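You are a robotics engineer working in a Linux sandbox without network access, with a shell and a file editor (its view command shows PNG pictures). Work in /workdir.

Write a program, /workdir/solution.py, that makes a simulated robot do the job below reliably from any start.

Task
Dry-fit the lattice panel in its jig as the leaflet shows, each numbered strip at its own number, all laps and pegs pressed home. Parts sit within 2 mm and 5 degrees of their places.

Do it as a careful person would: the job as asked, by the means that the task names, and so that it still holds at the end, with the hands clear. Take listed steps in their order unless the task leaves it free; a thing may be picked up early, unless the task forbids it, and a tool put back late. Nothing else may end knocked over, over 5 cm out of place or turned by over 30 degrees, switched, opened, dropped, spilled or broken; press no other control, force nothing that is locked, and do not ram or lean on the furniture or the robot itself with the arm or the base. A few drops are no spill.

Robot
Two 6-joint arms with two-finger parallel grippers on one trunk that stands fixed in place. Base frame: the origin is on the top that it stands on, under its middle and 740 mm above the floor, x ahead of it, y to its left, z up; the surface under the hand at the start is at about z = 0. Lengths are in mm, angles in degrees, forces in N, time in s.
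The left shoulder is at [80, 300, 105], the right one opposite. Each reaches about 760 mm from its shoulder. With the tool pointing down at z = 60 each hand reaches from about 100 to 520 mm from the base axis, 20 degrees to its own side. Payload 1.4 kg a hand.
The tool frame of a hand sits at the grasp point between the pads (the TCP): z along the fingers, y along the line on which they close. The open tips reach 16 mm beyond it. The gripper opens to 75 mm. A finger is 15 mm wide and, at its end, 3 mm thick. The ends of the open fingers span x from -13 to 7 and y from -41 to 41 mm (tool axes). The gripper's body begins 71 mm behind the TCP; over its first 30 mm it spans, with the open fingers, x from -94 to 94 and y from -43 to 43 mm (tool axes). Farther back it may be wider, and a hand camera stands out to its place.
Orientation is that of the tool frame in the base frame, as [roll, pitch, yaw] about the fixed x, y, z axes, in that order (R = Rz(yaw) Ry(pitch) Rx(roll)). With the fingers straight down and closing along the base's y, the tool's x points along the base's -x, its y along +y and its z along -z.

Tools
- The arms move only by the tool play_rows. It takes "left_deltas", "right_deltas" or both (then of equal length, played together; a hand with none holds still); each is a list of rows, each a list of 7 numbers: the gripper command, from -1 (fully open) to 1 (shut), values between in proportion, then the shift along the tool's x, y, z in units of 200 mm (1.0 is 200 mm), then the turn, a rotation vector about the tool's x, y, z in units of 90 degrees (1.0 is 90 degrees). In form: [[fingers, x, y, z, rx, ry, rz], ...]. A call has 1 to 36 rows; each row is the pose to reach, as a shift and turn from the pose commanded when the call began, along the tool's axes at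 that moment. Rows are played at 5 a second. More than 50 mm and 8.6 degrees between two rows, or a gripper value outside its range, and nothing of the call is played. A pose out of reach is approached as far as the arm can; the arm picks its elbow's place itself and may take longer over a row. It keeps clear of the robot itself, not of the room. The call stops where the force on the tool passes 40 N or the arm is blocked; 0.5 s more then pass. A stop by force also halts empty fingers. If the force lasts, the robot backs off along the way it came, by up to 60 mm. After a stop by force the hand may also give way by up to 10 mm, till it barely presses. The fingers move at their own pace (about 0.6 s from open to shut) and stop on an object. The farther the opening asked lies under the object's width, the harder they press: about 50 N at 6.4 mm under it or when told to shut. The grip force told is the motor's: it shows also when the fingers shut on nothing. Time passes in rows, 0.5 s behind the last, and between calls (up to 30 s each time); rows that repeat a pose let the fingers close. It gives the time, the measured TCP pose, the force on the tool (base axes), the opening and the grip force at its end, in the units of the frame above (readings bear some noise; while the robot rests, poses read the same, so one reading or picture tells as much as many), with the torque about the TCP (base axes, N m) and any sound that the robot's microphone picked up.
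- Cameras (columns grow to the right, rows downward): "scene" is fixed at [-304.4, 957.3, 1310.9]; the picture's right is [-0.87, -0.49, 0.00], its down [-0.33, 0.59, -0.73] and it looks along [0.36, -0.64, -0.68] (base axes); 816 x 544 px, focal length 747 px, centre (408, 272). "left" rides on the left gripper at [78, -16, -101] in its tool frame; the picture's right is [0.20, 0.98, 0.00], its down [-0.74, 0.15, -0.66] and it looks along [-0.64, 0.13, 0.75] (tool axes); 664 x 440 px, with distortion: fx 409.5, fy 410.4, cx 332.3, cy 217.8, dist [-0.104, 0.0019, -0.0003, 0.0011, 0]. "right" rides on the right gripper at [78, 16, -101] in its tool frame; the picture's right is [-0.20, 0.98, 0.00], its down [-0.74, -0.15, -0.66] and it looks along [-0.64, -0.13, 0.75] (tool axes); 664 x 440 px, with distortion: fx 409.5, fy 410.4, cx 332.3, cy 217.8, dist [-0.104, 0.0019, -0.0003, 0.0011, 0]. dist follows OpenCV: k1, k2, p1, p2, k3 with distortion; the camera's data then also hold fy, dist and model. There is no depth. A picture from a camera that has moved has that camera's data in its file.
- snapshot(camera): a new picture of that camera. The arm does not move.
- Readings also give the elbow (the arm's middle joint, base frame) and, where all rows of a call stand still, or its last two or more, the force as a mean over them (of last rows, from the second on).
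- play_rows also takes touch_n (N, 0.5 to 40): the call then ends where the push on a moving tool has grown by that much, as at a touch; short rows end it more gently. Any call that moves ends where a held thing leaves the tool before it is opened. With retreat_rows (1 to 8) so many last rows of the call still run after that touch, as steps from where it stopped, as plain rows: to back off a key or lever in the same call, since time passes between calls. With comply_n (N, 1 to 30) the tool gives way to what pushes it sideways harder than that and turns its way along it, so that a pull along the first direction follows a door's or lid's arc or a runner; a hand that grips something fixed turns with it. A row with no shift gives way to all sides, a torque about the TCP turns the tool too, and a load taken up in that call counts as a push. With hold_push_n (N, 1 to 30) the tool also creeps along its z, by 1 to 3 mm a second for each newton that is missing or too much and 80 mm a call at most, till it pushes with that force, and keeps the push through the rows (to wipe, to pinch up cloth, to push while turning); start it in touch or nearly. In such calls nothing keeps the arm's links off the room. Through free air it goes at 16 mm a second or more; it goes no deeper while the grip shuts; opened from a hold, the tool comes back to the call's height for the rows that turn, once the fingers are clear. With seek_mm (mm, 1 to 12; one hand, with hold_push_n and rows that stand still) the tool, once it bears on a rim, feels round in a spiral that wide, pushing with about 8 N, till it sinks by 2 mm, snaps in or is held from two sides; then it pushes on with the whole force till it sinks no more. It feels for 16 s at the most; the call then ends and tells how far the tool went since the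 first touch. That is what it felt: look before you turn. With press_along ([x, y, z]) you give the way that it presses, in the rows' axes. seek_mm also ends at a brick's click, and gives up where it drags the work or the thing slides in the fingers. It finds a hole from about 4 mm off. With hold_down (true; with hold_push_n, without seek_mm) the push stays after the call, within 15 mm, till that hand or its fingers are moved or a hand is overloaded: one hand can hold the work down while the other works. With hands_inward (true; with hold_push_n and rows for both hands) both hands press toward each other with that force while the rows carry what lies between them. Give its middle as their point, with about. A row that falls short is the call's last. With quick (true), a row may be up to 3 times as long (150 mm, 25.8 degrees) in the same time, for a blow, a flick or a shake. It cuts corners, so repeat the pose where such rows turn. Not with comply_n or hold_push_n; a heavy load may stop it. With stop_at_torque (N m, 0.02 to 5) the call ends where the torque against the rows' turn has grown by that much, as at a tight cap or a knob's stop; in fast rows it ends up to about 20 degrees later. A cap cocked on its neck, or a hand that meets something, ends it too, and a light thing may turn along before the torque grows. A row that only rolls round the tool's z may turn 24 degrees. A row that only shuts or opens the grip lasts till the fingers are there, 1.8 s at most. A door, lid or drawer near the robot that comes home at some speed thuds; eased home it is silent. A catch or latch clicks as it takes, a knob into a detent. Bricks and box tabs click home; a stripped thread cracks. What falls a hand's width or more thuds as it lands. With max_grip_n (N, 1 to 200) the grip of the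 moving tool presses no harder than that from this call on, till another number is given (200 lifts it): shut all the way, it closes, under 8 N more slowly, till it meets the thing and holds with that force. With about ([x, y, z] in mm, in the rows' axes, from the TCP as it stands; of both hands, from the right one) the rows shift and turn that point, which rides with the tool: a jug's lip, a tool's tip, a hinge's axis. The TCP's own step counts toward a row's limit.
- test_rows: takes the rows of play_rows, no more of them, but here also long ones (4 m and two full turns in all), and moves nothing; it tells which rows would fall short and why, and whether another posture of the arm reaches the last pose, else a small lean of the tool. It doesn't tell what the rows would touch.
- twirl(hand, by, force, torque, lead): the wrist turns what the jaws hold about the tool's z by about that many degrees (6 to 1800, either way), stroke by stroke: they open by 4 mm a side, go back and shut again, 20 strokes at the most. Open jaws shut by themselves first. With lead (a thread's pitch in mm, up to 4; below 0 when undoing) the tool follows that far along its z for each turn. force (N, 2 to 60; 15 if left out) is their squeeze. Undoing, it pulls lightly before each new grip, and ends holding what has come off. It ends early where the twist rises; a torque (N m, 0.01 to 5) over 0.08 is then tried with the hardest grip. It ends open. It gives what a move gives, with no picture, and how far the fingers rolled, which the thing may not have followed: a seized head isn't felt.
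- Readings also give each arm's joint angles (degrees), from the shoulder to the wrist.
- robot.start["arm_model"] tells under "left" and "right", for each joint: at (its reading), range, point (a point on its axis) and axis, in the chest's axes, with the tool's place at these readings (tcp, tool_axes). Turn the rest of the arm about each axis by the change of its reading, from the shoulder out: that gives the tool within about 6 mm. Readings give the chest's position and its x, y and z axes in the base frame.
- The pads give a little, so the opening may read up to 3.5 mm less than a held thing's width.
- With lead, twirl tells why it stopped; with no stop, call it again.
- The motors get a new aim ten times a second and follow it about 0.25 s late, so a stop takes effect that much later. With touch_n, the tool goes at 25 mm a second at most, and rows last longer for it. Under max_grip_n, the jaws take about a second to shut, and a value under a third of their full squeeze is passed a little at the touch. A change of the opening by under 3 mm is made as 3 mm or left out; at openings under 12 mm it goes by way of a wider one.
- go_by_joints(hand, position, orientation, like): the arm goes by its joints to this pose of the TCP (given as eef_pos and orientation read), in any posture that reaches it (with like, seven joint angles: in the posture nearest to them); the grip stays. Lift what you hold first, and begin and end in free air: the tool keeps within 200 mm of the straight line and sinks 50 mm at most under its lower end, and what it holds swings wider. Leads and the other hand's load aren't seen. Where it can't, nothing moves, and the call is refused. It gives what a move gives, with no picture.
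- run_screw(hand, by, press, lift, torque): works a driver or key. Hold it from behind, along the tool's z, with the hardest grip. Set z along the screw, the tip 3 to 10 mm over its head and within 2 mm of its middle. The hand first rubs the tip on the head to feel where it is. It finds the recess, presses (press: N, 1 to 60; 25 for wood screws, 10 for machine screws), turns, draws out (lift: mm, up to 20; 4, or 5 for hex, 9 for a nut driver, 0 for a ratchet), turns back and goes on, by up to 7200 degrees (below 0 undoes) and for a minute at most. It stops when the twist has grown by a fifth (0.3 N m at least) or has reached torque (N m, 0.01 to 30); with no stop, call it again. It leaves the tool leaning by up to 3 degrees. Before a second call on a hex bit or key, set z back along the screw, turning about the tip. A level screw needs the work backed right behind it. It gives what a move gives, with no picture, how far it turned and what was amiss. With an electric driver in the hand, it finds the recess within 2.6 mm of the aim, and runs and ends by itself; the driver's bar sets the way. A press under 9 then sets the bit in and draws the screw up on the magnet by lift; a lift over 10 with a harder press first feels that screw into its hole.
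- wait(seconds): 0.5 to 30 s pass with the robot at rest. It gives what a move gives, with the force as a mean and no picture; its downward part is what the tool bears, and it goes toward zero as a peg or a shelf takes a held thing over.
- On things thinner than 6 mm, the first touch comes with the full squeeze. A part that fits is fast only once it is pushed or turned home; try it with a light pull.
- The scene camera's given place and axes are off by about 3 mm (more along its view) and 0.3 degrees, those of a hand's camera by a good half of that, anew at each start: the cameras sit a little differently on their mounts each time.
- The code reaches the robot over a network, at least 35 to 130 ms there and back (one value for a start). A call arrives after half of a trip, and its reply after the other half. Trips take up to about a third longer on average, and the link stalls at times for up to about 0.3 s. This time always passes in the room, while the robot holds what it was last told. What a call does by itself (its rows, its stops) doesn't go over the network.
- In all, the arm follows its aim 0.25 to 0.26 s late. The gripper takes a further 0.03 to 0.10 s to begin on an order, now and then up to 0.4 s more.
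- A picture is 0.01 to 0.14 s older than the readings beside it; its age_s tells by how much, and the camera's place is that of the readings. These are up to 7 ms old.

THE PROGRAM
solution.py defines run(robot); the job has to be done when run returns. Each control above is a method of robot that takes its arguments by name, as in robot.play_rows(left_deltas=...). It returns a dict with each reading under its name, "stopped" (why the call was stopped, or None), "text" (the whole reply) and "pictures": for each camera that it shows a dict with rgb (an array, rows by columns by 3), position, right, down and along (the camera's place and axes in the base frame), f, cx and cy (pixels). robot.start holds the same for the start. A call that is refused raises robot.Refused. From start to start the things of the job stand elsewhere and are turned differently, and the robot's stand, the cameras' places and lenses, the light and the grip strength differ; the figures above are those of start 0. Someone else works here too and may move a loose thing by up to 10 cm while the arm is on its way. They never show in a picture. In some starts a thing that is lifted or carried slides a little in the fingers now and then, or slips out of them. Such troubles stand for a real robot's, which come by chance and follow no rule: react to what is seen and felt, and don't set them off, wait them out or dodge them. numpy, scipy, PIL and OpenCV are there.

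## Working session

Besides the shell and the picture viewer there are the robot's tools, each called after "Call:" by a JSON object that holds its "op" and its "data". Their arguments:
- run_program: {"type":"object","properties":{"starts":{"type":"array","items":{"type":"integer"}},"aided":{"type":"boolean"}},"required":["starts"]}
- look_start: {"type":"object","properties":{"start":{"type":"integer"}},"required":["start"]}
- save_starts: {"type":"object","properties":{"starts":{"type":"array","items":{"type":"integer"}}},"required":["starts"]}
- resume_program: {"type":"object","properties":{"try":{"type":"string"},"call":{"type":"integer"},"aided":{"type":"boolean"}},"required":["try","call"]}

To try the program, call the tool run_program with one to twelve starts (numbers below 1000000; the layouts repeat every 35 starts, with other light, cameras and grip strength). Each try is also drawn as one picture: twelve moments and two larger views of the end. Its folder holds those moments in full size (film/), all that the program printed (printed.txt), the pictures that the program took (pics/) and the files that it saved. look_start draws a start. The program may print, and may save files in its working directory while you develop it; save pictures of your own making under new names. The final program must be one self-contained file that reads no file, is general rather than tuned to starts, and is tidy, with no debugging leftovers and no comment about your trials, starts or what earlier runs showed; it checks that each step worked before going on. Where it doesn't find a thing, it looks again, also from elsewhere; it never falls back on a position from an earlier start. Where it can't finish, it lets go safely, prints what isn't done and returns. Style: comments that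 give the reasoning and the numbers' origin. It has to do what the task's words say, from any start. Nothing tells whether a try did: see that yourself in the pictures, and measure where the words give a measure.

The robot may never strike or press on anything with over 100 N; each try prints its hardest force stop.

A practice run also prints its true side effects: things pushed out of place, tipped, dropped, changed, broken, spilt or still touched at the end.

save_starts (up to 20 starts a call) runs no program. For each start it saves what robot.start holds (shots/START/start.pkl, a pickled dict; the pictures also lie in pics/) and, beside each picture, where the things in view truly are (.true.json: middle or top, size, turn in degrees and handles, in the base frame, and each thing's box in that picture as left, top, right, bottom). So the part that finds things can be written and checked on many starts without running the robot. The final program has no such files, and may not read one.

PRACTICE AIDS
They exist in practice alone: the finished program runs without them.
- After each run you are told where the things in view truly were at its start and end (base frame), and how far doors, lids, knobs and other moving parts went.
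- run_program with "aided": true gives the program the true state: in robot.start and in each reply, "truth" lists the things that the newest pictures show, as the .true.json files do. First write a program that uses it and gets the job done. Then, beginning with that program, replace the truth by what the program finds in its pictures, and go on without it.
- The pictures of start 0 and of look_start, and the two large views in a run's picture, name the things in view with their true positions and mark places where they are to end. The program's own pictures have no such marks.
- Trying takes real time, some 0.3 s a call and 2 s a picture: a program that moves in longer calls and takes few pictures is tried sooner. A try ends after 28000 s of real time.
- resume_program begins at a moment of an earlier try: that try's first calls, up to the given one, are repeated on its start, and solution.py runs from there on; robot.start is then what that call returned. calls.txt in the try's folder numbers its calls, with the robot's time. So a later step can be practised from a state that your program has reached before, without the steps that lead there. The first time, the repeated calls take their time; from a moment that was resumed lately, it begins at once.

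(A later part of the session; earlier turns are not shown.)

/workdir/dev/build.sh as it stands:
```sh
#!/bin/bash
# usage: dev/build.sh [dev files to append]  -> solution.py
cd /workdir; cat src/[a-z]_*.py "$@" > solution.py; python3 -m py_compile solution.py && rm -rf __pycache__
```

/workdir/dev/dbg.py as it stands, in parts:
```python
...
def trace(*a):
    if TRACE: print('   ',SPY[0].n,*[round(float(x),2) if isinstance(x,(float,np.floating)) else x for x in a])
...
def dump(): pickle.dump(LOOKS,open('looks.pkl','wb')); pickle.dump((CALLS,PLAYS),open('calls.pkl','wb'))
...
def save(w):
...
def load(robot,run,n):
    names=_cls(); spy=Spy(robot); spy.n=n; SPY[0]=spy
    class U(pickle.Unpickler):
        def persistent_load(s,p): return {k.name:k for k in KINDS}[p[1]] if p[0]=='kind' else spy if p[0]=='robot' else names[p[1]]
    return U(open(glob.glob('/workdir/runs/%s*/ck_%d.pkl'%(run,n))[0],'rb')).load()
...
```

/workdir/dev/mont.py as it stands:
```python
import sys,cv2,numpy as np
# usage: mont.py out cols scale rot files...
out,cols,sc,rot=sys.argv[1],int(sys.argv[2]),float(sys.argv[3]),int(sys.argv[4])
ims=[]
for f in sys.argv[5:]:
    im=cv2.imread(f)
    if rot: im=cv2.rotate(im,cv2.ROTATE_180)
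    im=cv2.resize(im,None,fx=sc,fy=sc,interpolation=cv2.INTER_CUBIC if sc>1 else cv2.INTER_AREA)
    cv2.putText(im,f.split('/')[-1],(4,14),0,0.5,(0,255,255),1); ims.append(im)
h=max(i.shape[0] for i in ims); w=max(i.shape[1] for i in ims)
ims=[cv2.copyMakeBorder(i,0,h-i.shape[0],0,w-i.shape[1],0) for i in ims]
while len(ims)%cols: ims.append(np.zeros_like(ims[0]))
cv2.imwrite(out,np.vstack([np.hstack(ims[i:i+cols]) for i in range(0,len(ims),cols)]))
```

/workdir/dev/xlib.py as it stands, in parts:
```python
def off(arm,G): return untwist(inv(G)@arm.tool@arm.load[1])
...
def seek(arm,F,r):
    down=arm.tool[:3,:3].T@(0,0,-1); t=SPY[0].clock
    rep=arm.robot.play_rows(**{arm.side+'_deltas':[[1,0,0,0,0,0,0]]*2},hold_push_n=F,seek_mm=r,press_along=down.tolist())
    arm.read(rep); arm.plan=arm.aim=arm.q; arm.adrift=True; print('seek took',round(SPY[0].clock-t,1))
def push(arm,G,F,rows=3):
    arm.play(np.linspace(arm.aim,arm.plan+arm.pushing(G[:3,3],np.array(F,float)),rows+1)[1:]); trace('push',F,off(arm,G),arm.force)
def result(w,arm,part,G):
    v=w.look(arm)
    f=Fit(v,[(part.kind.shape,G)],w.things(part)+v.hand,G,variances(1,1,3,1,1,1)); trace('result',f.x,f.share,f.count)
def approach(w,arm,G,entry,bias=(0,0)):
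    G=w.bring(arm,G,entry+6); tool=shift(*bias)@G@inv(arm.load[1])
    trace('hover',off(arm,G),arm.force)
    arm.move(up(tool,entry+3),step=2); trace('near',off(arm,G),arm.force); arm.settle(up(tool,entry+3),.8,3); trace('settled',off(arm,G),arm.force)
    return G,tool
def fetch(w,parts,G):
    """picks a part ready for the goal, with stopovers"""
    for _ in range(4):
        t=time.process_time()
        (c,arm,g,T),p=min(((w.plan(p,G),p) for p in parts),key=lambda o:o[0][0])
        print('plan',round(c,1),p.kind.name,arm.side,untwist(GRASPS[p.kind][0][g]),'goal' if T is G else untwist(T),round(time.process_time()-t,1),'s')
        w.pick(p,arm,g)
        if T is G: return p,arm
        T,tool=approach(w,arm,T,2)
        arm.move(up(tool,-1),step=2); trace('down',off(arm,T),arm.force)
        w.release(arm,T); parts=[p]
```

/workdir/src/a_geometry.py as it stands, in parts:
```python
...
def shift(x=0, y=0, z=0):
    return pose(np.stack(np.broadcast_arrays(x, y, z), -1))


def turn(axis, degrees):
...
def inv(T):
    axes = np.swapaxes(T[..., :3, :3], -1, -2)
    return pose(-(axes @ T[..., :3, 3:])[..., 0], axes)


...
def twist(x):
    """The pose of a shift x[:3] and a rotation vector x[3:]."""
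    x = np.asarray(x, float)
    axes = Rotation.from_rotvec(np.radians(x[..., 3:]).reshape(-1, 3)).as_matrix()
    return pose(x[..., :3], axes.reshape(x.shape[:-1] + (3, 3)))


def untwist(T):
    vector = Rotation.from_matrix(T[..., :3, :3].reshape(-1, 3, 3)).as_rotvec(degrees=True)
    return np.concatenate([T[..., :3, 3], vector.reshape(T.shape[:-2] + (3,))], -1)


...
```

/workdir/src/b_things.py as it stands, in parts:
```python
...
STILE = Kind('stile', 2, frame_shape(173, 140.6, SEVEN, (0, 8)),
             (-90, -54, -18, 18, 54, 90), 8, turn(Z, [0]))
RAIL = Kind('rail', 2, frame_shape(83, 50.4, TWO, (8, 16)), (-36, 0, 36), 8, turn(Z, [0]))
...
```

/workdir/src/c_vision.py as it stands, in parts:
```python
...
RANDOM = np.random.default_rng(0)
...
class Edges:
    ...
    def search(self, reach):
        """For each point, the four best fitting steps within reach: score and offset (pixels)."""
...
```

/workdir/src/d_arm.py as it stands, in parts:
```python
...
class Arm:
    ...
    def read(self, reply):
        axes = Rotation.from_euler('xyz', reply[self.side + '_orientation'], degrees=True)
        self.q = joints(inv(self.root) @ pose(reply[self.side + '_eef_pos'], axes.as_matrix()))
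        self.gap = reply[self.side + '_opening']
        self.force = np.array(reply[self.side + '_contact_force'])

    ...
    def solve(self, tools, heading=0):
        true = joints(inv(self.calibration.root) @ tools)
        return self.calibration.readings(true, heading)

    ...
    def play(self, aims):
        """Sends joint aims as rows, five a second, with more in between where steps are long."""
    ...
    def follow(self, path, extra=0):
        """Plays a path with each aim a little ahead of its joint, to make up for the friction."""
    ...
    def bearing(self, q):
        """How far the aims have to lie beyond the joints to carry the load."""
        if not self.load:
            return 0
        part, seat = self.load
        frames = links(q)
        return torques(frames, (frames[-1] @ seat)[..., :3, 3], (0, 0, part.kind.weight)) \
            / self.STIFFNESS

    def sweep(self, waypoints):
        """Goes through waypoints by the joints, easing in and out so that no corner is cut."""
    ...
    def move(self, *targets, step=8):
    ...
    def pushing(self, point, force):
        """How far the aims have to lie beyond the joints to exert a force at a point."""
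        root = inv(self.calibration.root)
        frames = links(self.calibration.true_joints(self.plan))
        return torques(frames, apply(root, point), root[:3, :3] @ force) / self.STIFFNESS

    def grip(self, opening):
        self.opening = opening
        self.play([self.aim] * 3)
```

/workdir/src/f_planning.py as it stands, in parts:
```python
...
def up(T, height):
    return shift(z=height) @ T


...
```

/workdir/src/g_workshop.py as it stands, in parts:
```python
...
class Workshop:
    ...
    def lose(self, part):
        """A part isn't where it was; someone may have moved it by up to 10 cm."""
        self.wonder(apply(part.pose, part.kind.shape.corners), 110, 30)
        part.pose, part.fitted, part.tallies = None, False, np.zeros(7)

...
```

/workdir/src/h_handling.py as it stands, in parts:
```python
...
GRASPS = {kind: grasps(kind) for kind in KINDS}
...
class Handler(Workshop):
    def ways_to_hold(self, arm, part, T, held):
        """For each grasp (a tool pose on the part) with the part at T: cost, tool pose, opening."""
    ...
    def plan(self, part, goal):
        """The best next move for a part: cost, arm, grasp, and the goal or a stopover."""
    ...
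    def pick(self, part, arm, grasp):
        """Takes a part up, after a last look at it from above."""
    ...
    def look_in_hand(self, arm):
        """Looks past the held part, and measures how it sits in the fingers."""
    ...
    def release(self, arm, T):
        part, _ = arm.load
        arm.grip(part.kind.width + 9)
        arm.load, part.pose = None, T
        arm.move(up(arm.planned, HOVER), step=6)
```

```bash
cd /workdir && cat > tmp/p3.py <<'E'
exec(open('/workdir/dev/lib.py').read())
C,P=pickle.load(open(glob.glob('/workdir/runs/%s*/calls.pkl'%sys.argv[1])[0],'rb'))
s=sys.argv[2]
for n,name,kw,r in C[-int(sys.argv[3]):]:
    print(n,name,r.get('clock'),r.get(s+'_eef_pos'),r.get(s+'_opening'),r.get(s+'_finger_force'),r.get(s+'_contact_force'),[ (k,v) for k,v in r.items() if not k.startswith(('left','right','chest','clock'))])
print(np.array(C[-1][2][s+'_deltas'])[:6]*(1,200,200,200,90,90,90))
E
python3 tmp/p3.py 015 right 6; python3 dev/mont.py tmp/a.png 2 1 0 $(ls runs/015_start3/film/* | tail -3) $(ls runs/015_start3/pics/*.png | tail -1)
```

```text
112 play_rows 327.2 [300.6, -219.2, 22.8] 52.2 0.1 [-0.8, 0.1, 0.8] [('stopped', None)]
113 play_rows 328.0 [301.4, -219.6, 22.9] 52.2 0.0 [0.7, 0.4, -0.1] [('stopped', None)]
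114 play_rows 328.9 [301.9, -219.8, 23.0] 52.2 0.1 [0.4, 1.1, -0.5] [('stopped', None)]
115 play_rows 330.3 [301.9, -220.1, 23.1] 31.2 54.5 [0.6, 0.5, -1.2] [('stopped', None)]
116 play_rows 332.5 [302.5, -219.5, 54.9] 31.2 53.8 [-0.1, 0.3, -2.3] [('stopped', None)]
117 play_rows 333.7 [301.7, -220.6, 85.1] 0.0 37.7 [0.4, 0.2, -0.8] [('stopped', 'stopped in row 4 (right hand): the held thing left the tool; the commanded pose is now the measured one'), ('stopped in row 4 (right hand)', 'the held thing left the tool; the commanded pose is now the measured one')]
[[  1.    -0.52  -0.24  -7.72  -0.    -0.     0.  ]
 [  1.    -0.93  -0.96 -22.19  -0.    -0.     0.  ]
 [  1.    -0.84  -1.49 -30.03  -0.    -0.     0.  ]
 [  1.     0.47  -2.83 -28.11   0.15   0.29   0.74]
 [  1.    -0.22  -5.19 -26.26   0.16   0.27   2.46]
 [  1.    -1.28  -9.07 -25.19   0.23   0.31   5.18]]
```

View /workdir/tmp/a.png

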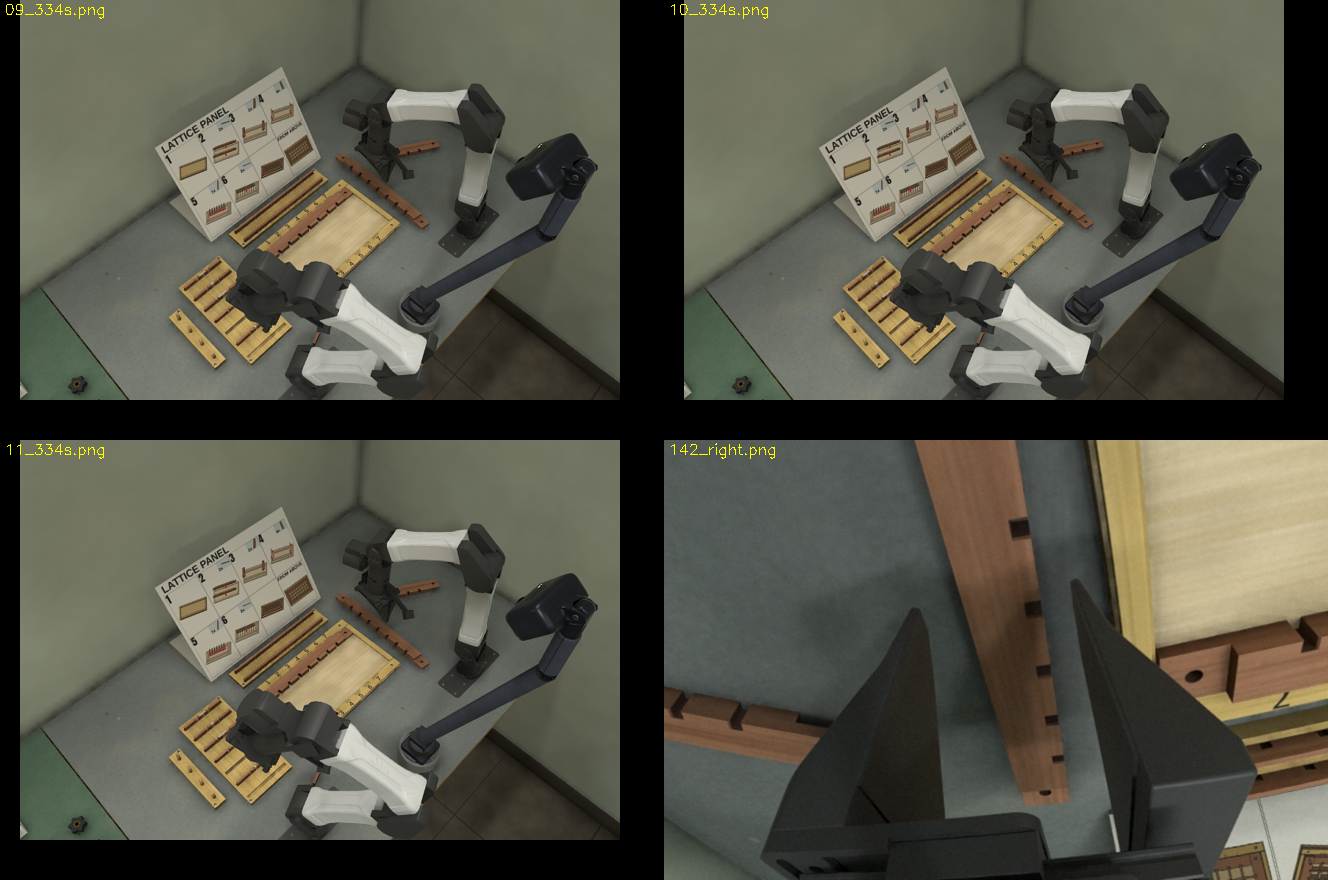

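```bash
cd /workdir && python3 - <<'E'
s=open('/workdir/dev/xlib.py').read()
s=s[:s.index('def fetch')]+'''def recover(w):
    for arm in w.arms:
        if arm.load and arm.gap<arm.load[0].kind.width-3.5:
            part,seat=arm.load; part.pose=arm.tool@seat; arm.load=None; print('DROPPED',part.kind.name,untwist(part.pose)); w.lose(part)
def fetch(w,parts,G,entry,bias=(0,0)):
    """picks a part ready for the goal, with stopovers"""
    for _ in range(6):
      try:
        w.search(parts)
        t=time.process_time()
        (c,arm,g,T),p=min(((w.plan(p,G),p) for p in parts),key=lambda o:o[0][0])
        print('plan',round(c,1),p.kind.name,arm.side,untwist(GRASPS[p.kind][0][g]),'goal' if T is G else untwist(T),round(time.process_time()-t,1),'s')
        w.pick(p,arm,g)
        if T is G:
            G,tool=approach(w,arm,G,entry,bias); save(w); print('ck',w.robot.n); return p,arm,G,tool
        T,tool=approach(w,arm,T,2)
        arm.move(up(tool,-1),step=2); trace('down',off(arm,T),arm.force)
        w.release(arm,T); parts=[p]
      except Trouble as t: print('TROUBLE',t); recover(w)
'''
open('/workdir/dev/xlib.py','w').write(s)
E
cat > dev/x2.py <<'E'
def run(robot):
    w=load(robot,'012',108)
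    global VERBOSE
    try:
        VERBOSE=True
        for G,sx in ((shift(-67,0,12)@turn(Z,-90),-1),):
            p,arm,G,tool=fetch(w,[p for p in w.parts if p.kind is STILE and not p.fitted],G,6,(-sx*1.,0))
            arm.move(up(tool,0),step=2); trace('down',off(arm,G),arm.force)
            arm.plan=arm.solve(G@inv(arm.load[1]))
            push(arm,G,(sx*2.5,0,-1)); push(arm,G,(sx*1.5,0,-1))
            w.release(arm,G); p.fitted=True; result(w,arm,p,G)
            save(w); print('ck',w.robot.n)
        for G in (shift(0,-157,12),shift(0,157,12)@turn(Z,180)):
            p,arm,G,tool=fetch(w,[p for p in w.parts if p.kind is RAIL and not p.fitted],G,16)
            arm.move(up(tool,6),step=2); trace('down',off(arm,G),arm.force)
            seek(arm,15,4); trace('sought',off(arm,G),arm.force)
            w.look_in_hand(arm); trace('looked',off(arm,G))
            w.release(arm,G); p.fitted=True; result(w,arm,p,G)
            save(w); print('ck',w.robot.n)
    except Exception: traceback.print_exc()
    dump()
E
dev/build.sh dev/dbg.py dev/xlib.py dev/x2.py
```

```text
(no output)
```

Call:
{"op": "resume_program", "data": {"try": "012_start3", "call": 108}}

```text
start 3: the program ran to its end; ended at 564 s after 120 calls; force stops 0; side effects: panel rail1 is still touched; picture: runs/016_start3/film.png
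truly, at the start (base frame, mm): frame stile middle [321.0, -219.0, 8.0], turned -5.0 degrees; frame rail middle [352.0, -410.0, 8.0], turned 60.0 degrees; frame stile middle [346.0, -291.0, 8.0], turned -2.0 degrees; frame rail middle [513.0, -419.0, 8.0], turned -45.0 degrees; numbered cross strip middle [147.0, 181.0, 9.0], turned -69.0 degrees; numbered cross strip middle [253.0, 305.0, 16.0], turned -90.0 degrees; numbered cross strip middle [310.0, 222.0, 9.0], turned 6.0 degrees; numbered cross strip middle [335.0, 305.0, 16.0], turned -90.0 degrees; numbered cross strip middle [376.0, 305.0, 16.0], turned -90.0 degrees; numbered cross strip middle [417.0, 305.0, 16.0], turned -90.0 degrees; numbered cross strip middle [458.0, 305.0, 16.0], turned -90.0 degrees; long notched strip middle [461.0, 15.0, 16.0], turned -90.0 degrees; long notched strip middle [499.0, 15.0, 16.0], turned -90.0 degrees; corner peg middle [267.0, 420.0, 23.0], turned -90.0 degrees; corner peg middle [312.0, 420.0, 23.0], turned -90.0 degrees; corner peg middle [357.0, 420.0, 23.0], turned -90.0 degrees
truly, at the end (base frame, mm): frame stile middle [243.0, 15.0, 20.0], turned -90.0 degrees; frame rail middle [355.0, -493.0, 8.0], turned 58.0 degrees; frame stile middle [377.0, 15.0, 20.0], turned 90.0 degrees; frame rail middle [181.0, -338.0, 259.0], turned -16.0 degrees; numbered cross strip middle [147.0, 181.0, 9.0], turned -69.0 degrees; numbered cross strip middle [253.0, 305.0, 16.0], turned -90.0 degrees; numbered cross strip middle [310.0, 222.0, 9.0], turned 6.0 degrees; numbered cross strip middle [335.0, 305.0, 16.0], turned -90.0 degrees; numbered cross strip middle [376.0, 305.0, 16.0], turned -90.0 degrees; numbered cross strip middle [417.0, 305.0, 16.0], turned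 -90.0 degrees; numbered cross strip middle [458.0, 305.0, 16.0], turned -90.0 degrees; long notched strip middle [461.0, 15.0, 16.0], turned -90.0 degrees; long notched strip middle [499.0, 15.0, 16.0], turned -90.0 degrees; corner peg middle [267.0, 420.0, 23.0], turned -90.0 degrees; corner peg middle [312.0, 420.0, 23.0], turned -90.0 degrees; corner peg middle [357.0, 420.0, 23.0], turned -90.0 degrees
0.02  0.02  0.01] 0.79 45
    190 look left [ 1.05 -0.8   0.84 -0.18 -0.05 -0.06] 0.66 293
    192 look left [-0.08 -0.52 -0.18  0.1   0.06 -0.  ] 0.95 74
    194 look left [-0.99  0.86 -0.17 -0.2   0.2   0.03] 0.74 296
    196 look left [ 0.5  -0.56 -0.6   0.08  0.11  0.02] 0.91 57
    199 look left [-0.31 -2.69 -0.11 -0.4   0.14  0.27] 0.54 295
    201 look left [ 0.1  -0.02  0.05  0.01  0.07  0.01] 0.96 43
    203 look left [ 0.58 -1.04  0.66 -0.18 -0.12 -0.12] 0.71 380
    205 look left [-1.02  0.92 -0.02  0.07  0.18  0.05] 0.72 420
    207 look left [ 0.22 -0.75 -0.2   0.07 -0.12 -0.17] 0.68 478
    209 look left [-0.31 -0.33  0.4   0.06 -0.01 -0.05] 0.7 471
    211 look left [ 0.2  -0.39  0.31 -0.08  0.02 -0.03] 0.68 313
    213 look left [ 0.42 -1.48 -0.81 -0.06 -0.16  0.08] 0.85 173
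    215 look left [ 0.79 -1.31 -0.32 -0.18 -0.18  0.01] 0.92 57
    217 look left [-0.9   0.53 -0.51 -0.01  0.1   0.02] 0.93 48
    220 look left [ 0.32  0.23  0.45 -0.04 -0.    0.02] 0.69 387
    222 look left [-0.25 -0.56 -0.14 -0.25 -0.13 -0.01] 0.86 136
    224 look left [ 0.02 -0.2  -0.1   0.01  0.03  0.06] 0.88 38
    226 look left [-0.95  0.86  0.3   0.15  0.15  0.04] 0.71 261
    228 look left [ 0.35 -0.7  -0.05 -0.16 -0.11 -0.04] 0.92 44
Traceback (most recent call last):
  File "solution.py", line 1724, in run
    p,arm,G,tool=fetch(w,[p for p in w.parts if p.kind is RAIL and not p.fitted],G,16)
                 ~~~~~^^^^^^^^^^^^^^^^^^^^^^^^^^^^^^^^^^^^^^^^^^^^^^^^^^^^^^^^^^^^^^^^
  File "solution.py", line 1702, in fetch
    (c,arm,g,T),p=min(((w.plan(p,G),p) for p in parts),key=lambda o:o[0][0])
                  ~~~^^^^^^^^^^^^^^^^^^^^^^^^^^^^^^^^^^^^^^^^^^^^^^^^^^^^^^^
  File "solution.py", line 1702, in <genexpr>
    (c,arm,g,T),p=min(((w.plan(p,G),p) for p in parts),key=lambda o:o[0][0])
                        ~~~~~~^^^^^
  File "solution.py", line 1534, in plan
    start, end = self.grasp_costs(part, part.pose), self.grasp_costs(part, goal)
                 ~~~~~~~~~~~~~~~~^^^^^^^^^^^^^^^^^
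  File "solution.py", line 1495, in grasp_costs
    return np.array([self.ways_to_hold(arm, part, T, held)[0] + costs / 2 for arm in self.arms])
                     ~~~~~~~~~~~~~~~~~^^^^^^^^^^^^^^^^^^^^
  File "solution.py", line 1475, in ways_to_hold
    tools = T @ kind.alike[:, None] @ held
            ~~^~~~~~~~~~~~~~~~~~~~~
ValueError: matmul: Input operand 0 does not have enough dimensions (has 0, gufunc core with signature (n?,k),(k,m?)->(n?,m?) requires 1)
```

```bash
cd /workdir && cat runs/016*/printed.txt | cut -c1-330
```

```text
plan 7.3 stile right [-18.25   0.    24.     0.   180.     0.  ] [ -24.5  -398.73    0.     -0.     -0.   -105.  ] 0.5 s
    110 look right [-0.14  0.6   1.43  0.09  0.06 -0.08] 0.71 157
    110 refit [-1.81 -0.16 -0.02 -0.04 -0.12 -0.21]
    115 at grasp [-0.33  0.21 -0.04  0.01  0.18  0.19] [-0.8 -0.1  0.2]
    116 gripped [-0.13  0.39  0.95  0.09  0.39  0.2 ] 31.2 [ 1.2 -1.1  4.3]
    117 lifted 31.2 [-0.1  0.3 -1.4]
    120 look right [0. 0. 0. 0. 0. 0.] 0 0
    120 in hand [-0.59 -0.12  0.6  -0.08  0.04 -0.42] 0.76 91
    120 hover [ 2.49  0.13  6.72 -0.28 -0.31  0.31] [ 0.1  0.5 -0.5]
    121 near [ 1.87 -0.62  5.45 -0.27 -0.31  0.12] [0.  0.2 0.4]
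    124 settled [ 0.51 -2.18  3.23 -0.49 -0.09 -0.04] [-0.1 -0.3 -1.5]
    125 down [ 0.05  0.72 -0.38  0.03  0.07  0.18] [-1.  -0.1  2.6]
plan 1.3 stile right [  18.25    0.     24.   -180.      0.      0.  ] goal 0.1 s
    130 look right [0. 0. 0. 0. 0. 0.] 0 0
    130 refit [ 1.23  0.83  0.07 -0.01  0.05  0.27]
    134 at grasp [-0.41  0.04  0.87 -0.14 -0.02 -0.19] [ 0.1 -0.6  0.8]
    135 gripped [-0.27  0.19  1.36 -0.24 -0.13 -0.09] 31.2 [-0.9  0.4  1.9]
    136 lifted 31.2 [ 0.3 -0.7 -2. ]
    139 look right [-0.52  0.16 -0.54 -0.02 -0.   -0.  ] 0.7 252
    139 in hand [ 0.82 -0.06  0.17 -0.06 -0.2   0.24] 0.73 77
    139 hover [ 0.77 -1.2  12.59 -0.21  0.21 -0.36] [-0.2  0.  -0.1]
    140 near [ 0.13  0.39  8.56 -0.12  0.07 -0.17] [ 0.1 -0.9 -0.6]
    140 settled [ 0.13  0.39  8.56 -0.12  0.07 -0.17] [ 0.1 -0.9 -0.6]
ck 140
    141 down [-1.14  0.91  3.69 -0.01  0.25 -0.16] [-0.1 -0.1  1.1]
    142 push (-2.5, 0, -1) [ 0.72 -1.86  0.48 -0.41 -0.18 -0.08] [ 1.2 -0.2  0.4]
    143 push (-1.5, 0, -1) [ 0.48 -0.94  0.11 -0.1  -0.   -0.07] [1.4 1.3 0.3]
    146 look right [ 0.12 -0.02 -0.92  0.19 -0.19  0.03] 0.65 362
    146 result [ 0.98 -0.46  0.84 -0.06 -0.42 -0.22] 0.44 154
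ck 146
plan 1.0 rail right [ -0.25   0.    24.     0.   180.     0.  ] goal 0.1 s
    148 look right [-0.13 -0.14 -0.03  0.12 -0.08 -0.07] 0.96 8
TROUBLE the rail is not where it was
    150 look right [0. 0. 0. 0. 0. 0.] 0 0
    152 look right [0. 0. 0. 0. 0. 0.] 0 0
plan 1.4 rail right [ -2.32   0.    24.71   0.   170.     0.  ] goal 0.1 s
    154 look right [0. 0. 0. 0. 0. 0.] 0 0
    154 refit [-1.59 -0.93 -0.4  -0.   -0.12 -0.06]
    161 at grasp [ 1.27  0.84  0.32 -0.08  0.21 -0.2 ] [-1.4  0.3 -0.3]
    162 gripped [ 1.84 -0.03  2.15  0.12  0.33 -0.09] 31.0 [-0.6  0.8  0.2]
    163 lifted 31.0 [-2.1 -0.2 -0.7]
TROUBLE the rail can not be brought there as it is held
    166 look left [-0.48  0.1   0.11  0.05 -0.07  0.  ] 0.72 673
    169 look left [ 0.45 -1.1   0.06 -0.2  -0.1  -0.14] 0.49 307
    171 look left [ 0.13 -0.35 -0.14  0.02  0.05 -0.06] 0.97 21
    173 look left [-0.23  0.18  0.39  0.06 -0.09 -0.02] 0.71 669
    175 look left [ 0.15 -0.65 -0.9   0.13  0.02  0.03] 0.76 19
    178 look left [-0.13 -0.37 -0.28  0.01 -0.02 -0.03] 0.96 47
    180 look left [ 0.97 -0.31 -0.27 -0.05  0.09 -0.03] 0.93 75
    182 look left [-0.14  0.29 -0.5   0.25  0.05 -0.  ] 0.62 681
    184 look left [ 0.39 -0.22 -0.27  0.02  0.23 -0.11] 0.94 92
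    186 look left [ 0.29  0.11  0.49 -0.   -0.06 -0.06] 0.84 122
    188 look left [-0.04 -0.15 -0.8  -0.02  0.02  0.01] 0.79 45
    190 look left [ 1.05 -0.8   0.84 -0.18 -0.05 -0.06] 0.66 293
    192 look left [-0.08 -0.52 -0.18  0.1   0.06 -0.  ] 0.95 74
    194 look left [-0.99  0.86 -0.17 -0.2   0.2   0.03] 0.74 296
    196 look left [ 0.5  -0.56 -0.6   0.08  0.11  0.02] 0.91 57
    199 look left [-0.31 -2.69 -0.11 -0.4   0.14  0.27] 0.54 295
    201 look left [ 0.1  -0.02  0.05  0.01  0.07  0.01] 0.96 43
    203 look left [ 0.58 -1.04  0.66 -0.18 -0.12 -0.12] 0.71 380
    205 look left [-1.02  0.92 -0.02  0.07  0.18  0.05] 0.72 420
    207 look left [ 0.22 -0.75 -0.2   0.07 -0.12 -0.17] 0.68 478
    209 look left [-0.31 -0.33  0.4   0.06 -0.01 -0.05] 0.7 471
    211 look left [ 0.2  -0.39  0.31 -0.08  0.02 -0.03] 0.68 313
    213 look left [ 0.42 -1.48 -0.81 -0.06 -0.16  0.08] 0.85 173
    215 look left [ 0.79 -1.31 -0.32 -0.18 -0.18  0.01] 0.92 57
    217 look left [-0.9   0.53 -0.51 -0.01  0.1   0.02] 0.93 48
    220 look left [ 0.32  0.23  0.45 -0.04 -0.    0.02] 0.69 387
    222 look left [-0.25 -0.56 -0.14 -0.25 -0.13 -0.01] 0.86 136
    224 look left [ 0.02 -0.2  -0.1   0.01  0.03  0.06] 0.88 38
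    226 look left [-0.95  0.86  0.3   0.15  0.15  0.04] 0.71 261
    228 look left [ 0.35 -0.7  -0.05 -0.16 -0.11 -0.04] 0.92 44
Traceback (most recent call last):
  File "solution.py", line 1724, in run
    p,arm,G,tool=fetch(w,[p for p in w.parts if p.kind is RAIL and not p.fitted],G,16)
                 ~~~~~^^^^^^^^^^^^^^^^^^^^^^^^^^^^^^^^^^^^^^^^^^^^^^^^^^^^^^^^^^^^^^^^
  File "solution.py", line 1702, in fetch
    (c,arm,g,T),p=min(((w.plan(p,G),p) for p in parts),key=lambda o:o[0][0])
                  ~~~^^^^^^^^^^^^^^^^^^^^^^^^^^^^^^^^^^^^^^^^^^^^^^^^^^^^^^^
  File "solution.py", line 1702, in <genexpr>
    (c,arm,g,T),p=min(((w.plan(p,G),p) for p in parts),key=lambda o:o[0][0])
                        ~~~~~~^^^^^
  File "solution.py", line 1534, in plan
    start, end = self.grasp_costs(part, part.pose), self.grasp_costs(part, goal)
                 ~~~~~~~~~~~~~~~~^^^^^^^^^^^^^^^^^
  File "solution.py", line 1495, in grasp_costs
    return np.array([self.ways_to_hold(arm, part, T, held)[0] + costs / 2 for arm in self.arms])
                     ~~~~~~~~~~~~~~~~~^^^^^^^^^^^^^^^^^^^^
  File "solution.py", line 1475, in ways_to_hold
    tools = T @ kind.alike[:, None] @ held
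            ~~^~~~~~~~~~~~~~~~~~~~~
ValueError: matmul: Input operand 0 does not have enough dimensions (has 0, gufunc core with signature (n?,k),(k,m?)->(n?,m?) requires 1)
```

```bash
cd /workdir && ls runs && cat src/h_handling.py
```

```text
003_start5
004_start0
005_start3
006_start2
007_start2
008_start2
009_start3
010_start3
011_start3
012_start3
013_start3
014_start3
015_start3
016_start3
# ------------------------------------------------------------------------------------------------
# Taking parts up and putting them down
# ------------------------------------------------------------------------------------------------

GRASPS = {kind: grasps(kind) for kind in KINDS}
REGRASP = 5  # costs as much as a grasp that leans by 45 degrees or is 90 mm off the middle


class Handler(Workshop):
    def ways_to_hold(self, arm, part, T, held):
        """For each grasp (a tool pose on the part) with the part at T: cost, tool pose, opening."""
        kind = part.kind
        tools = T @ kind.alike[:, None] @ held
        costs, q = strain(arm, tools)
        openings, usable = np.zeros(costs.shape), np.isfinite(costs)
        if usable.any():
            space = self.space(arm, part, parked=True)
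            # The fingertips go down to 1.5 mm over rack or fence; the room beside them and around
            # the arm shows in the gap that is left a little higher up.
            higher = arm.solve(up(tools[usable], 6))
            widths = kind.width + np.array([9, 14, 20])
            tight = np.array([np.where(space.clearance(q[usable], width) > .5,
                                       21 / space.clearance(higher, width).clip(.1, 7) - 3 + cost,
                                       np.inf) for width, cost in zip(widths, (2, .6, 0))])
            costs[usable] += tight.min(0)
            openings[usable] = widths[tight.argmin(0)]
        best = costs.argmin(0), np.arange(len(held))
        return costs[best], tools[best], openings[best]

    def grasp_costs(self, part, T):
        """By arm and grasp."""
        held, costs = GRASPS[part.kind]
        return np.array([self.ways_to_hold(arm, part, T, held)[0] + costs / 2 for arm in self.arms])

    def stopovers(self, part):
        """Poses in which a part can be left standing, to be taken anew."""
        kind = part.kind
        if kind is PEG:
            return np.array([T for T in PEG_SLOTS + CORNERS if not self.taken(T)])
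        count = 6000
        places = apply(self.base, RANDOM.uniform((0, -500, 0), (500, 500, 0), (count, 3)))
        spots = shift(*places.T[:2]) @ turn(Z, 15 * RANDOM.integers(24, size=count))
        xs = np.linspace(-1, 1, 21) * (kind.length / 2 + 10)
        ys = np.array([-1, 1, -1, 0, 1]) * (kind.width / 2 + np.array([9, 9, 3, 0, 3]))
        points = apply(spots, list(itertools.product(xs, ys, [0])))
        x0, x1, y0, y1 = BENCH_AREA
        keep = ((points[..., :2] > (x0 + 20, y0)) & (points[..., :2] < (x1, y1))).all((1, 2))
        spots, points = spots[keep], points[keep]
        # Only the bench, the fixture and the fitted frame are firm enough to stand on.
        firm = FIXTURE + [each.thing for each in self.parts
                          if each.fitted and each.kind in (STILE, RAIL)]
        heights = heights_of(firm, points).reshape(-1, len(xs), len(ys))
        tops = heights.max((1, 2))
        borne = (heights[:, :, 2:] > tops[:, None, None] - .3).all(2)
        keep = np.all([borne[:, (side * xs > .15 * kind.length) & (side * xs < .3 * kind.length)]
                       .any(1) for side in (-1, 1)], 0)
        spots, points = up(spots, tops)[keep], points[keep] + tops[keep, None, None] * (0, 0, 1)
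        feet = [capsule(*apply(arm.calibration.root, [(0, 0, -105), (0, 0, 0)]), 50)
                for arm in self.arms]
        blocks = [(T @ frame, half, radius) for shape, T in self.things(part)
                  if not any(shape is each for each, _ in firm)
                  for frame, half, radius in shape.blocks]
        room = Space(None, blocks + self.body() + feet).distance(points.reshape(-1, 3))
        return spots[room.reshape(len(spots), -1).min(1) > 8][:250]

    def plan(self, part, goal):
        """The best next move for a part: cost, arm, grasp, and the goal or a stopover."""
        def best(costs):
            arm, grasp = np.unravel_index(costs.argmin(), costs.shape)
            return costs.min(), self.arms[arm], grasp

        start, end = self.grasp_costs(part, part.pose), self.grasp_costs(part, goal)
        options = [(*best(start + end), goal)]
        if options[0][0] > start.min() + end.min() + REGRASP:
            spots = self.stopovers(part)
            held, costs = GRASPS[part.kind]
            tools = spots.reshape(-1, 1, 1, 4, 4) @ part.kind.alike[:, None] @ held
            rough = np.stack([strain(arm, tools)[0].min(1) + costs / 2 for arm in self.arms], 1)
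            rough = (rough + start).min((1, 2)) + (rough + end).min((1, 2))
            for k in np.argsort(rough)[:40]:
                if rough[k] + REGRASP < min(option[0] for option in options):
                    there = self.grasp_costs(part, spots[k])
                    cost, arm, grasp = best(start + there)
                    options.append((cost + (there + end).min() + REGRASP, arm, grasp, spots[k]))
        return min(options, key=lambda option: option[0])

    def pick(self, part, arm, grasp):
        """Takes a part up, after a last look at it from above."""
        kind = part.kind
        _, (tool,), (opening,) = self.ways_to_hold(arm, part, part.pose, GRASPS[kind][0][[grasp]])
        held = inv(part.pose) @ tool
        self.travel(arm, arm.solve(up(tool, HOVER)), opening)
        view = self.look(arm)
        found = self.match(self.survey(view, part), kind, part.pose, (2, 2, 1, .2, .2, 1))
        if found is None:
            self.take_stock(view)
            raise Trouble(f'the {kind.name} is not where it was')
        trace('refit', untwist(inv(part.pose) @ found[0]))
        part.pose = found[0]
        tool = part.pose @ held
        arm.move(up(tool, kind.depth + 6))
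        arm.settle(up(tool, kind.depth + 6), 1)
        arm.move(tool, step=4)
        arm.settle(tool, 1, 2)
        miss = untwist(inv(tool) @ arm.tool)
        trace('at grasp', miss, arm.force)
        arm.grip(0)
        miss = untwist(inv(tool) @ arm.tool)
        trace('gripped', miss, arm.gap, arm.force)
        # The pads centre the part and square it to themselves.
        arm.load = part, inv(held @ twist(miss * (1, 0, 1, 0, 1, 0)))
        part.pose = None
        arm.move(up(tool, HOVER), step=5)
        trace('lifted', arm.gap, arm.force)

    def look_in_hand(self, arm):
        """Looks past the held part, and measures how it sits in the fingers."""
        part, seat = arm.load
        view = self.look(arm)
        tool = view.camera @ inv(arm.calibration.mount)
        fit = Fit(view, view.hand[1:], view.hand[:1] + self.things(), tool,
                  variances(1.2, .6, .7, .3, .6, .3))
        trace('in hand', fit.x, fit.share, fit.count)
        arm.load = part, seat @ pose() if fit.share < .4 else twist(fit.x) @ seat
        return view

    def bring(self, arm, T, height):
        """Carries the held part to some height over T; returns the pose that it is to get there."""
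        part, seat = arm.load
        (cost,), (tool,), _ = self.ways_to_hold(arm, part, T, inv(seat)[None])
        if np.isinf(cost):
            raise Trouble(f'the {part.kind.name} can not be brought there as it is held')
        self.travel(arm, arm.solve(up(tool, HOVER)))
        arm.move(up(tool, height), step=5)
        self.look_in_hand(arm)
        return tool @ seat

    def release(self, arm, T):
        part, _ = arm.load
        arm.grip(part.kind.width + 9)
        arm.load, part.pose = None, T
        arm.move(up(arm.planned, HOVER), step=6)
```

```bash
cd /workdir && python3 - <<'E'
s=open('/workdir/src/d_arm.py').read()
s=s.replace('''    def grip(self, opening):
        self.opening = opening
        self.play([self.aim] * 3)
''','''    def grip(self, opening):
        """Moves the fingers. Aims that lead would let the arm creep on as they shake it."""
        if not self.load:
            self.aim_at(self.q)
        self.opening = opening
        self.play([self.aim] * 2)

    def aim_at(self, q):
        self.play([q])
''').replace('''        if not self.load:
            self.aim_at(self.q)
        self.opening = opening
        self.play([self.aim] * 2)

    def aim_at(self, q):
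        self.play([q])
''','''        self.opening = opening
        self.play([self.aim if self.load else self.q] * 3)
''')
open('/workdir/src/d_arm.py','w').write(s)
s=open('/workdir/src/h_handling.py').read()
s=s.replace('''        (cost,), (tool,), _ = self.ways_to_hold(arm, part, T, inv(seat)[None])
''','''        (cost,), (tool,), _ = self.ways_to_hold(arm, part, up(T, 2.5), inv(seat)[None])
        tool = up(tool, -2.5)
''')
open('/workdir/src/h_handling.py','w').write(s)
E
cat > dev/x2.py <<'E'
def run(robot):
    w=load(robot,'016',146)
    global VERBOSE
    try:
        VERBOSE=False
        for G in (shift(0,-157,12),shift(0,157,12)@turn(Z,180)):
            p,arm,G,tool=fetch(w,[p for p in w.parts if p.kind is RAIL and not p.fitted],G,16)
            arm.move(up(tool,6),step=2); trace('down',off(arm,G),arm.force)
            seek(arm,15,4); trace('sought',off(arm,G),arm.force)
            w.look_in_hand(arm); trace('looked',off(arm,G))
            w.release(arm,G); p.fitted=True; result(w,arm,p,G)
            save(w); print('ck',w.robot.n)
    except Exception: traceback.print_exc()
    dump()
E
dev/build.sh dev/dbg.py dev/xlib.py dev/x2.py
```

```text
(no output)
```

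Call:
{"op": "resume_program", "data": {"try": "016_start3", "call": 146}}

```text
start 3: the program ran to its end; ended at 497 s after 50 calls; force stops 0; side effects: panel rail0 is still touched; picture: runs/017_start3/film.png
truly, at the start (base frame, mm): frame stile middle [321.0, -219.0, 8.0], turned -5.0 degrees; frame rail middle [352.0, -410.0, 8.0], turned 60.0 degrees; frame stile middle [346.0, -291.0, 8.0], turned -2.0 degrees; frame rail middle [513.0, -419.0, 8.0], turned -45.0 degrees; numbered cross strip middle [147.0, 181.0, 9.0], turned -69.0 degrees; numbered cross strip middle [253.0, 305.0, 16.0], turned -90.0 degrees; numbered cross strip middle [310.0, 222.0, 9.0], turned 6.0 degrees; numbered cross strip middle [335.0, 305.0, 16.0], turned -90.0 degrees; numbered cross strip middle [376.0, 305.0, 16.0], turned -90.0 degrees; numbered cross strip middle [417.0, 305.0, 16.0], turned -90.0 degrees; numbered cross strip middle [458.0, 305.0, 16.0], turned -90.0 degrees; long notched strip middle [461.0, 15.0, 16.0], turned -90.0 degrees; long notched strip middle [499.0, 15.0, 16.0], turned -90.0 degrees; corner peg middle [267.0, 420.0, 23.0], turned -90.0 degrees; corner peg middle [312.0, 420.0, 23.0], turned -90.0 degrees; corner peg middle [357.0, 420.0, 23.0], turned -90.0 degrees
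truly, at the end (base frame, mm): frame stile middle [243.0, 15.0, 20.0], turned -90.0 degrees; frame rail middle [309.0, 172.0, 23.0], turned -180.0 degrees; frame stile middle [377.0, 15.0, 20.0], turned 90.0 degrees; frame rail middle [310.0, -142.0, 20.0], turned 0.0 degrees; numbered cross strip middle [147.0, 181.0, 9.0], turned -69.0 degrees; numbered cross strip middle [253.0, 305.0, 16.0], turned -90.0 degrees; numbered cross strip middle [310.0, 222.0, 9.0], turned 6.0 degrees; numbered cross strip middle [335.0, 305.0, 16.0], turned -90.0 degrees; numbered cross strip middle [376.0, 305.0, 16.0], turned -90.0 degrees; numbered cross strip middle [417.0, 305.0, 16.0], turned -90.0 degrees; numbered cross strip middle [458.0, 305.0, 16.0], turned -90.0 degrees; long notched strip middle [461.0, 15.0, 16.0], turned -90.0 degrees; long notched strip middle [499.0, 15.0, 16.0], turned -90.0 degrees; corner peg middle [267.0, 420.0, 23.0], turned -90.0 degrees; corner peg middle [312.0, 420.0, 23.0], turned -90.0 degrees; corner peg middle [357.0, 420.0, 23.0], turned -90.0 degrees
plan 1.0 rail right [ -0.25   0.    24.     0.   180.     0.  ] goal 0.1 s
TROUBLE the rail is not where it was
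plan 1.4 rail right [ -2.32   0.    24.71   0.   170.     0.  ] goal 0.1 s
    154 refit [-1.34 -0.8  -0.32 -0.04 -0.12 -0.08]
    160 at grasp [ 1.12 -0.61  0.3   0.22  0.18  0.27] [-0.4  0.6  0. ]
    161 gripped [ 0.49 -0.96 -1.22  0.12  0.17  0.27] 30.8 [ 3.7 -0.6  2.2]
    162 lifted 30.8 [-2.6  0.6 -1.2]
    165 in hand [ 0.31  0.12 -0.07  0.    0.09 -0.13] 0.42 98
    165 hover [-1.92  1.94 23.08  0.28  0.02 -0.01] [-0.2 -0.7  1. ]
    166 near [-1.27  1.9  18.87  0.22  0.11 -0.11] [ 0.4 -0.8  0.2]
    169 settled [-1.78 -0.04 16.21 -0.17  0.58  0.03] [-0.4  0.8 -0.4]
ck 169
    170 down [-0.77 -0.54  5.88  0.06  0.21 -0.1 ] [ 0.3 -0.5 -0.6]
  ! 171 ['the right tool went since the first touch: [0.1, 0.2, -0.9]']
seek took 17.6
    171 sought [-0.35  0.11 -1.65 -0.15 -1.05  0.2 ] [-1.3 -1.3  9. ]
    172 in hand [-0.19 -0.06 -0.97  0.07  0.93  0.08] 0.44 96
    172 looked [-0.4   0.08  0.07 -0.26 -0.06  0.21]
    175 result [-0.01 -0.1  -0.25 -0.39 -0.26  0.18] 0.51 129
ck 175
plan 2.6 rail right [   3.78    0.     25.09   -0.   -160.     -0.  ] goal 0.1 s
    178 refit [-0.58  1.8  -0.5   0.    0.07  0.07]
    181 at grasp [ 0.26  0.68 -0.07 -0.15 -0.04 -0.03] [ 0.4  1.  -0.1]
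    182 gripped [-0.21  0.83 -0.57 -0.22 -0.04 -0.11] 31.2 [ 0.1 -0.7 -0.2]
    183 lifted 31.2 [ 0.4  0.1 -1.5]
    186 in hand [-1.03 -0.02 -0.93  0.07  0.02 -0.1 ] 0.43 61
    186 hover [ 1.12  1.27 17.85  0.8  -0.06  0.29] [ 1.2  3.3 -0.6]
    187 near [-0.19  1.81 15.74  0.64 -0.01  0.16] [0.6 3.3 1.4]
    190 settled [ 0.09 -0.11 18.27 -0.01 -0.08 -0.15] [-1.3  0.2 -0.7]
ck 190
    191 down [ 1.24  0.11  7.9   0.03 -0.08  0.22] [0.3 3.7 1.6]
  ! 192 ['the right tool went since the first touch: [0.8, -0.1, -3.0]']
seek took 17.6
    192 sought [ 2.89 -2.76  2.02 -8.23  5.09 -1.86] [ 3.3 -0.8  7.1]
    193 in hand [-0.48 -0.06  0.23 -0.24 -1.01  0.72] 0.43 60
    193 looked [ 2.62 -3.4   3.12 -8.43  4.06 -2.56]
    196 result [-0.13 -0.34  2.41 -2.27 -0.55  0.21] 0.5 108
ck 196
```

```bash
cd /workdir
cat >> dev/xlib.py <<'E'
def wig(arm,G,height,push,side,rows=12,yaw=.6,centre=(0,0)):
    T=shift(*centre,height)@G; q=arm.solve(T@inv(arm.load[1]),arm.heading); arm.plan=q
    t=np.arange(1,rows+1); a=RANDOM.uniform(0,2*np.pi)+t*.17
    s=side*np.sin(t*np.pi/2)
    F=np.c_[s*np.cos(a),s*np.sin(a),np.full(rows,-push)]
    aims=q+arm.bearing(q)+np.array([arm.pushing(T[:3,3],f) for f in F])
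    aims[:-1,5]+=yaw*np.sin(t[:-1]*2*np.pi/3)
    arm.play(aims)
def trial(w,arm,G,entry,err,verbose=True):
    """one insertion from above with a false target"""
    G2=G@twist(err); tool=G2@inv(arm.load[1]); n=w.robot.n
    arm.move(up(tool,entry+6),step=4); arm.move(up(tool,entry-1.5),step=2); o=off(arm,G); log=['%.1f,%.1f,%.1f'%tuple(o[:3])]
    stuck=0
    for k in range(14):
        h=o[2]
        if h<.7: break
        wig(arm,G2,max(h-(2 if stuck==0 and k else 0),0),3,.8+.5*stuck)
        o=off(arm,G); log.append('%.1f,%.1f,%.1f'%tuple(o[:3]))
        stuck=stuck+1 if o[2]>h-1.2 else 0
        if stuck>6: break
    print('trial',np.array(err)[[0,1,5]],' | '.join(log),o[3:],arm.force)
    return o
E
cat > dev/x2.py <<'E'
def run(robot):
    w=load(robot,'017',190); arm=w.arms[1]; p=arm.load[0]; G=shift(0,157,12)@turn(Z,180); rng=np.random.default_rng(0)
    try:
        for k in range(8):
            o=trial(w,arm,G,16,rng.normal(0,1,6)*(.5,.5,0,0,0,.2))
            if k<2:
                for F in (6,12,18,3): push(arm,G,(0,0,-F)); print('      ',arm.aim-arm.q,w.robot.last['right_ft_torque'])
            arm.follow(np.array([arm.plan]))
            arm.move(up(arm.planned,24-o[2]),step=3); w.look_in_hand(arm)
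        o=trial(w,arm,G,16,np.zeros(6))
        w.release(arm,G); p.fitted=True; result(w,arm,p,G)
        save(w); print('ck',w.robot.n)
    except Exception: traceback.print_exc()
    dump()
E
dev/build.sh dev/dbg.py dev/xlib.py dev/x2.py
```

```text
(no output)
```

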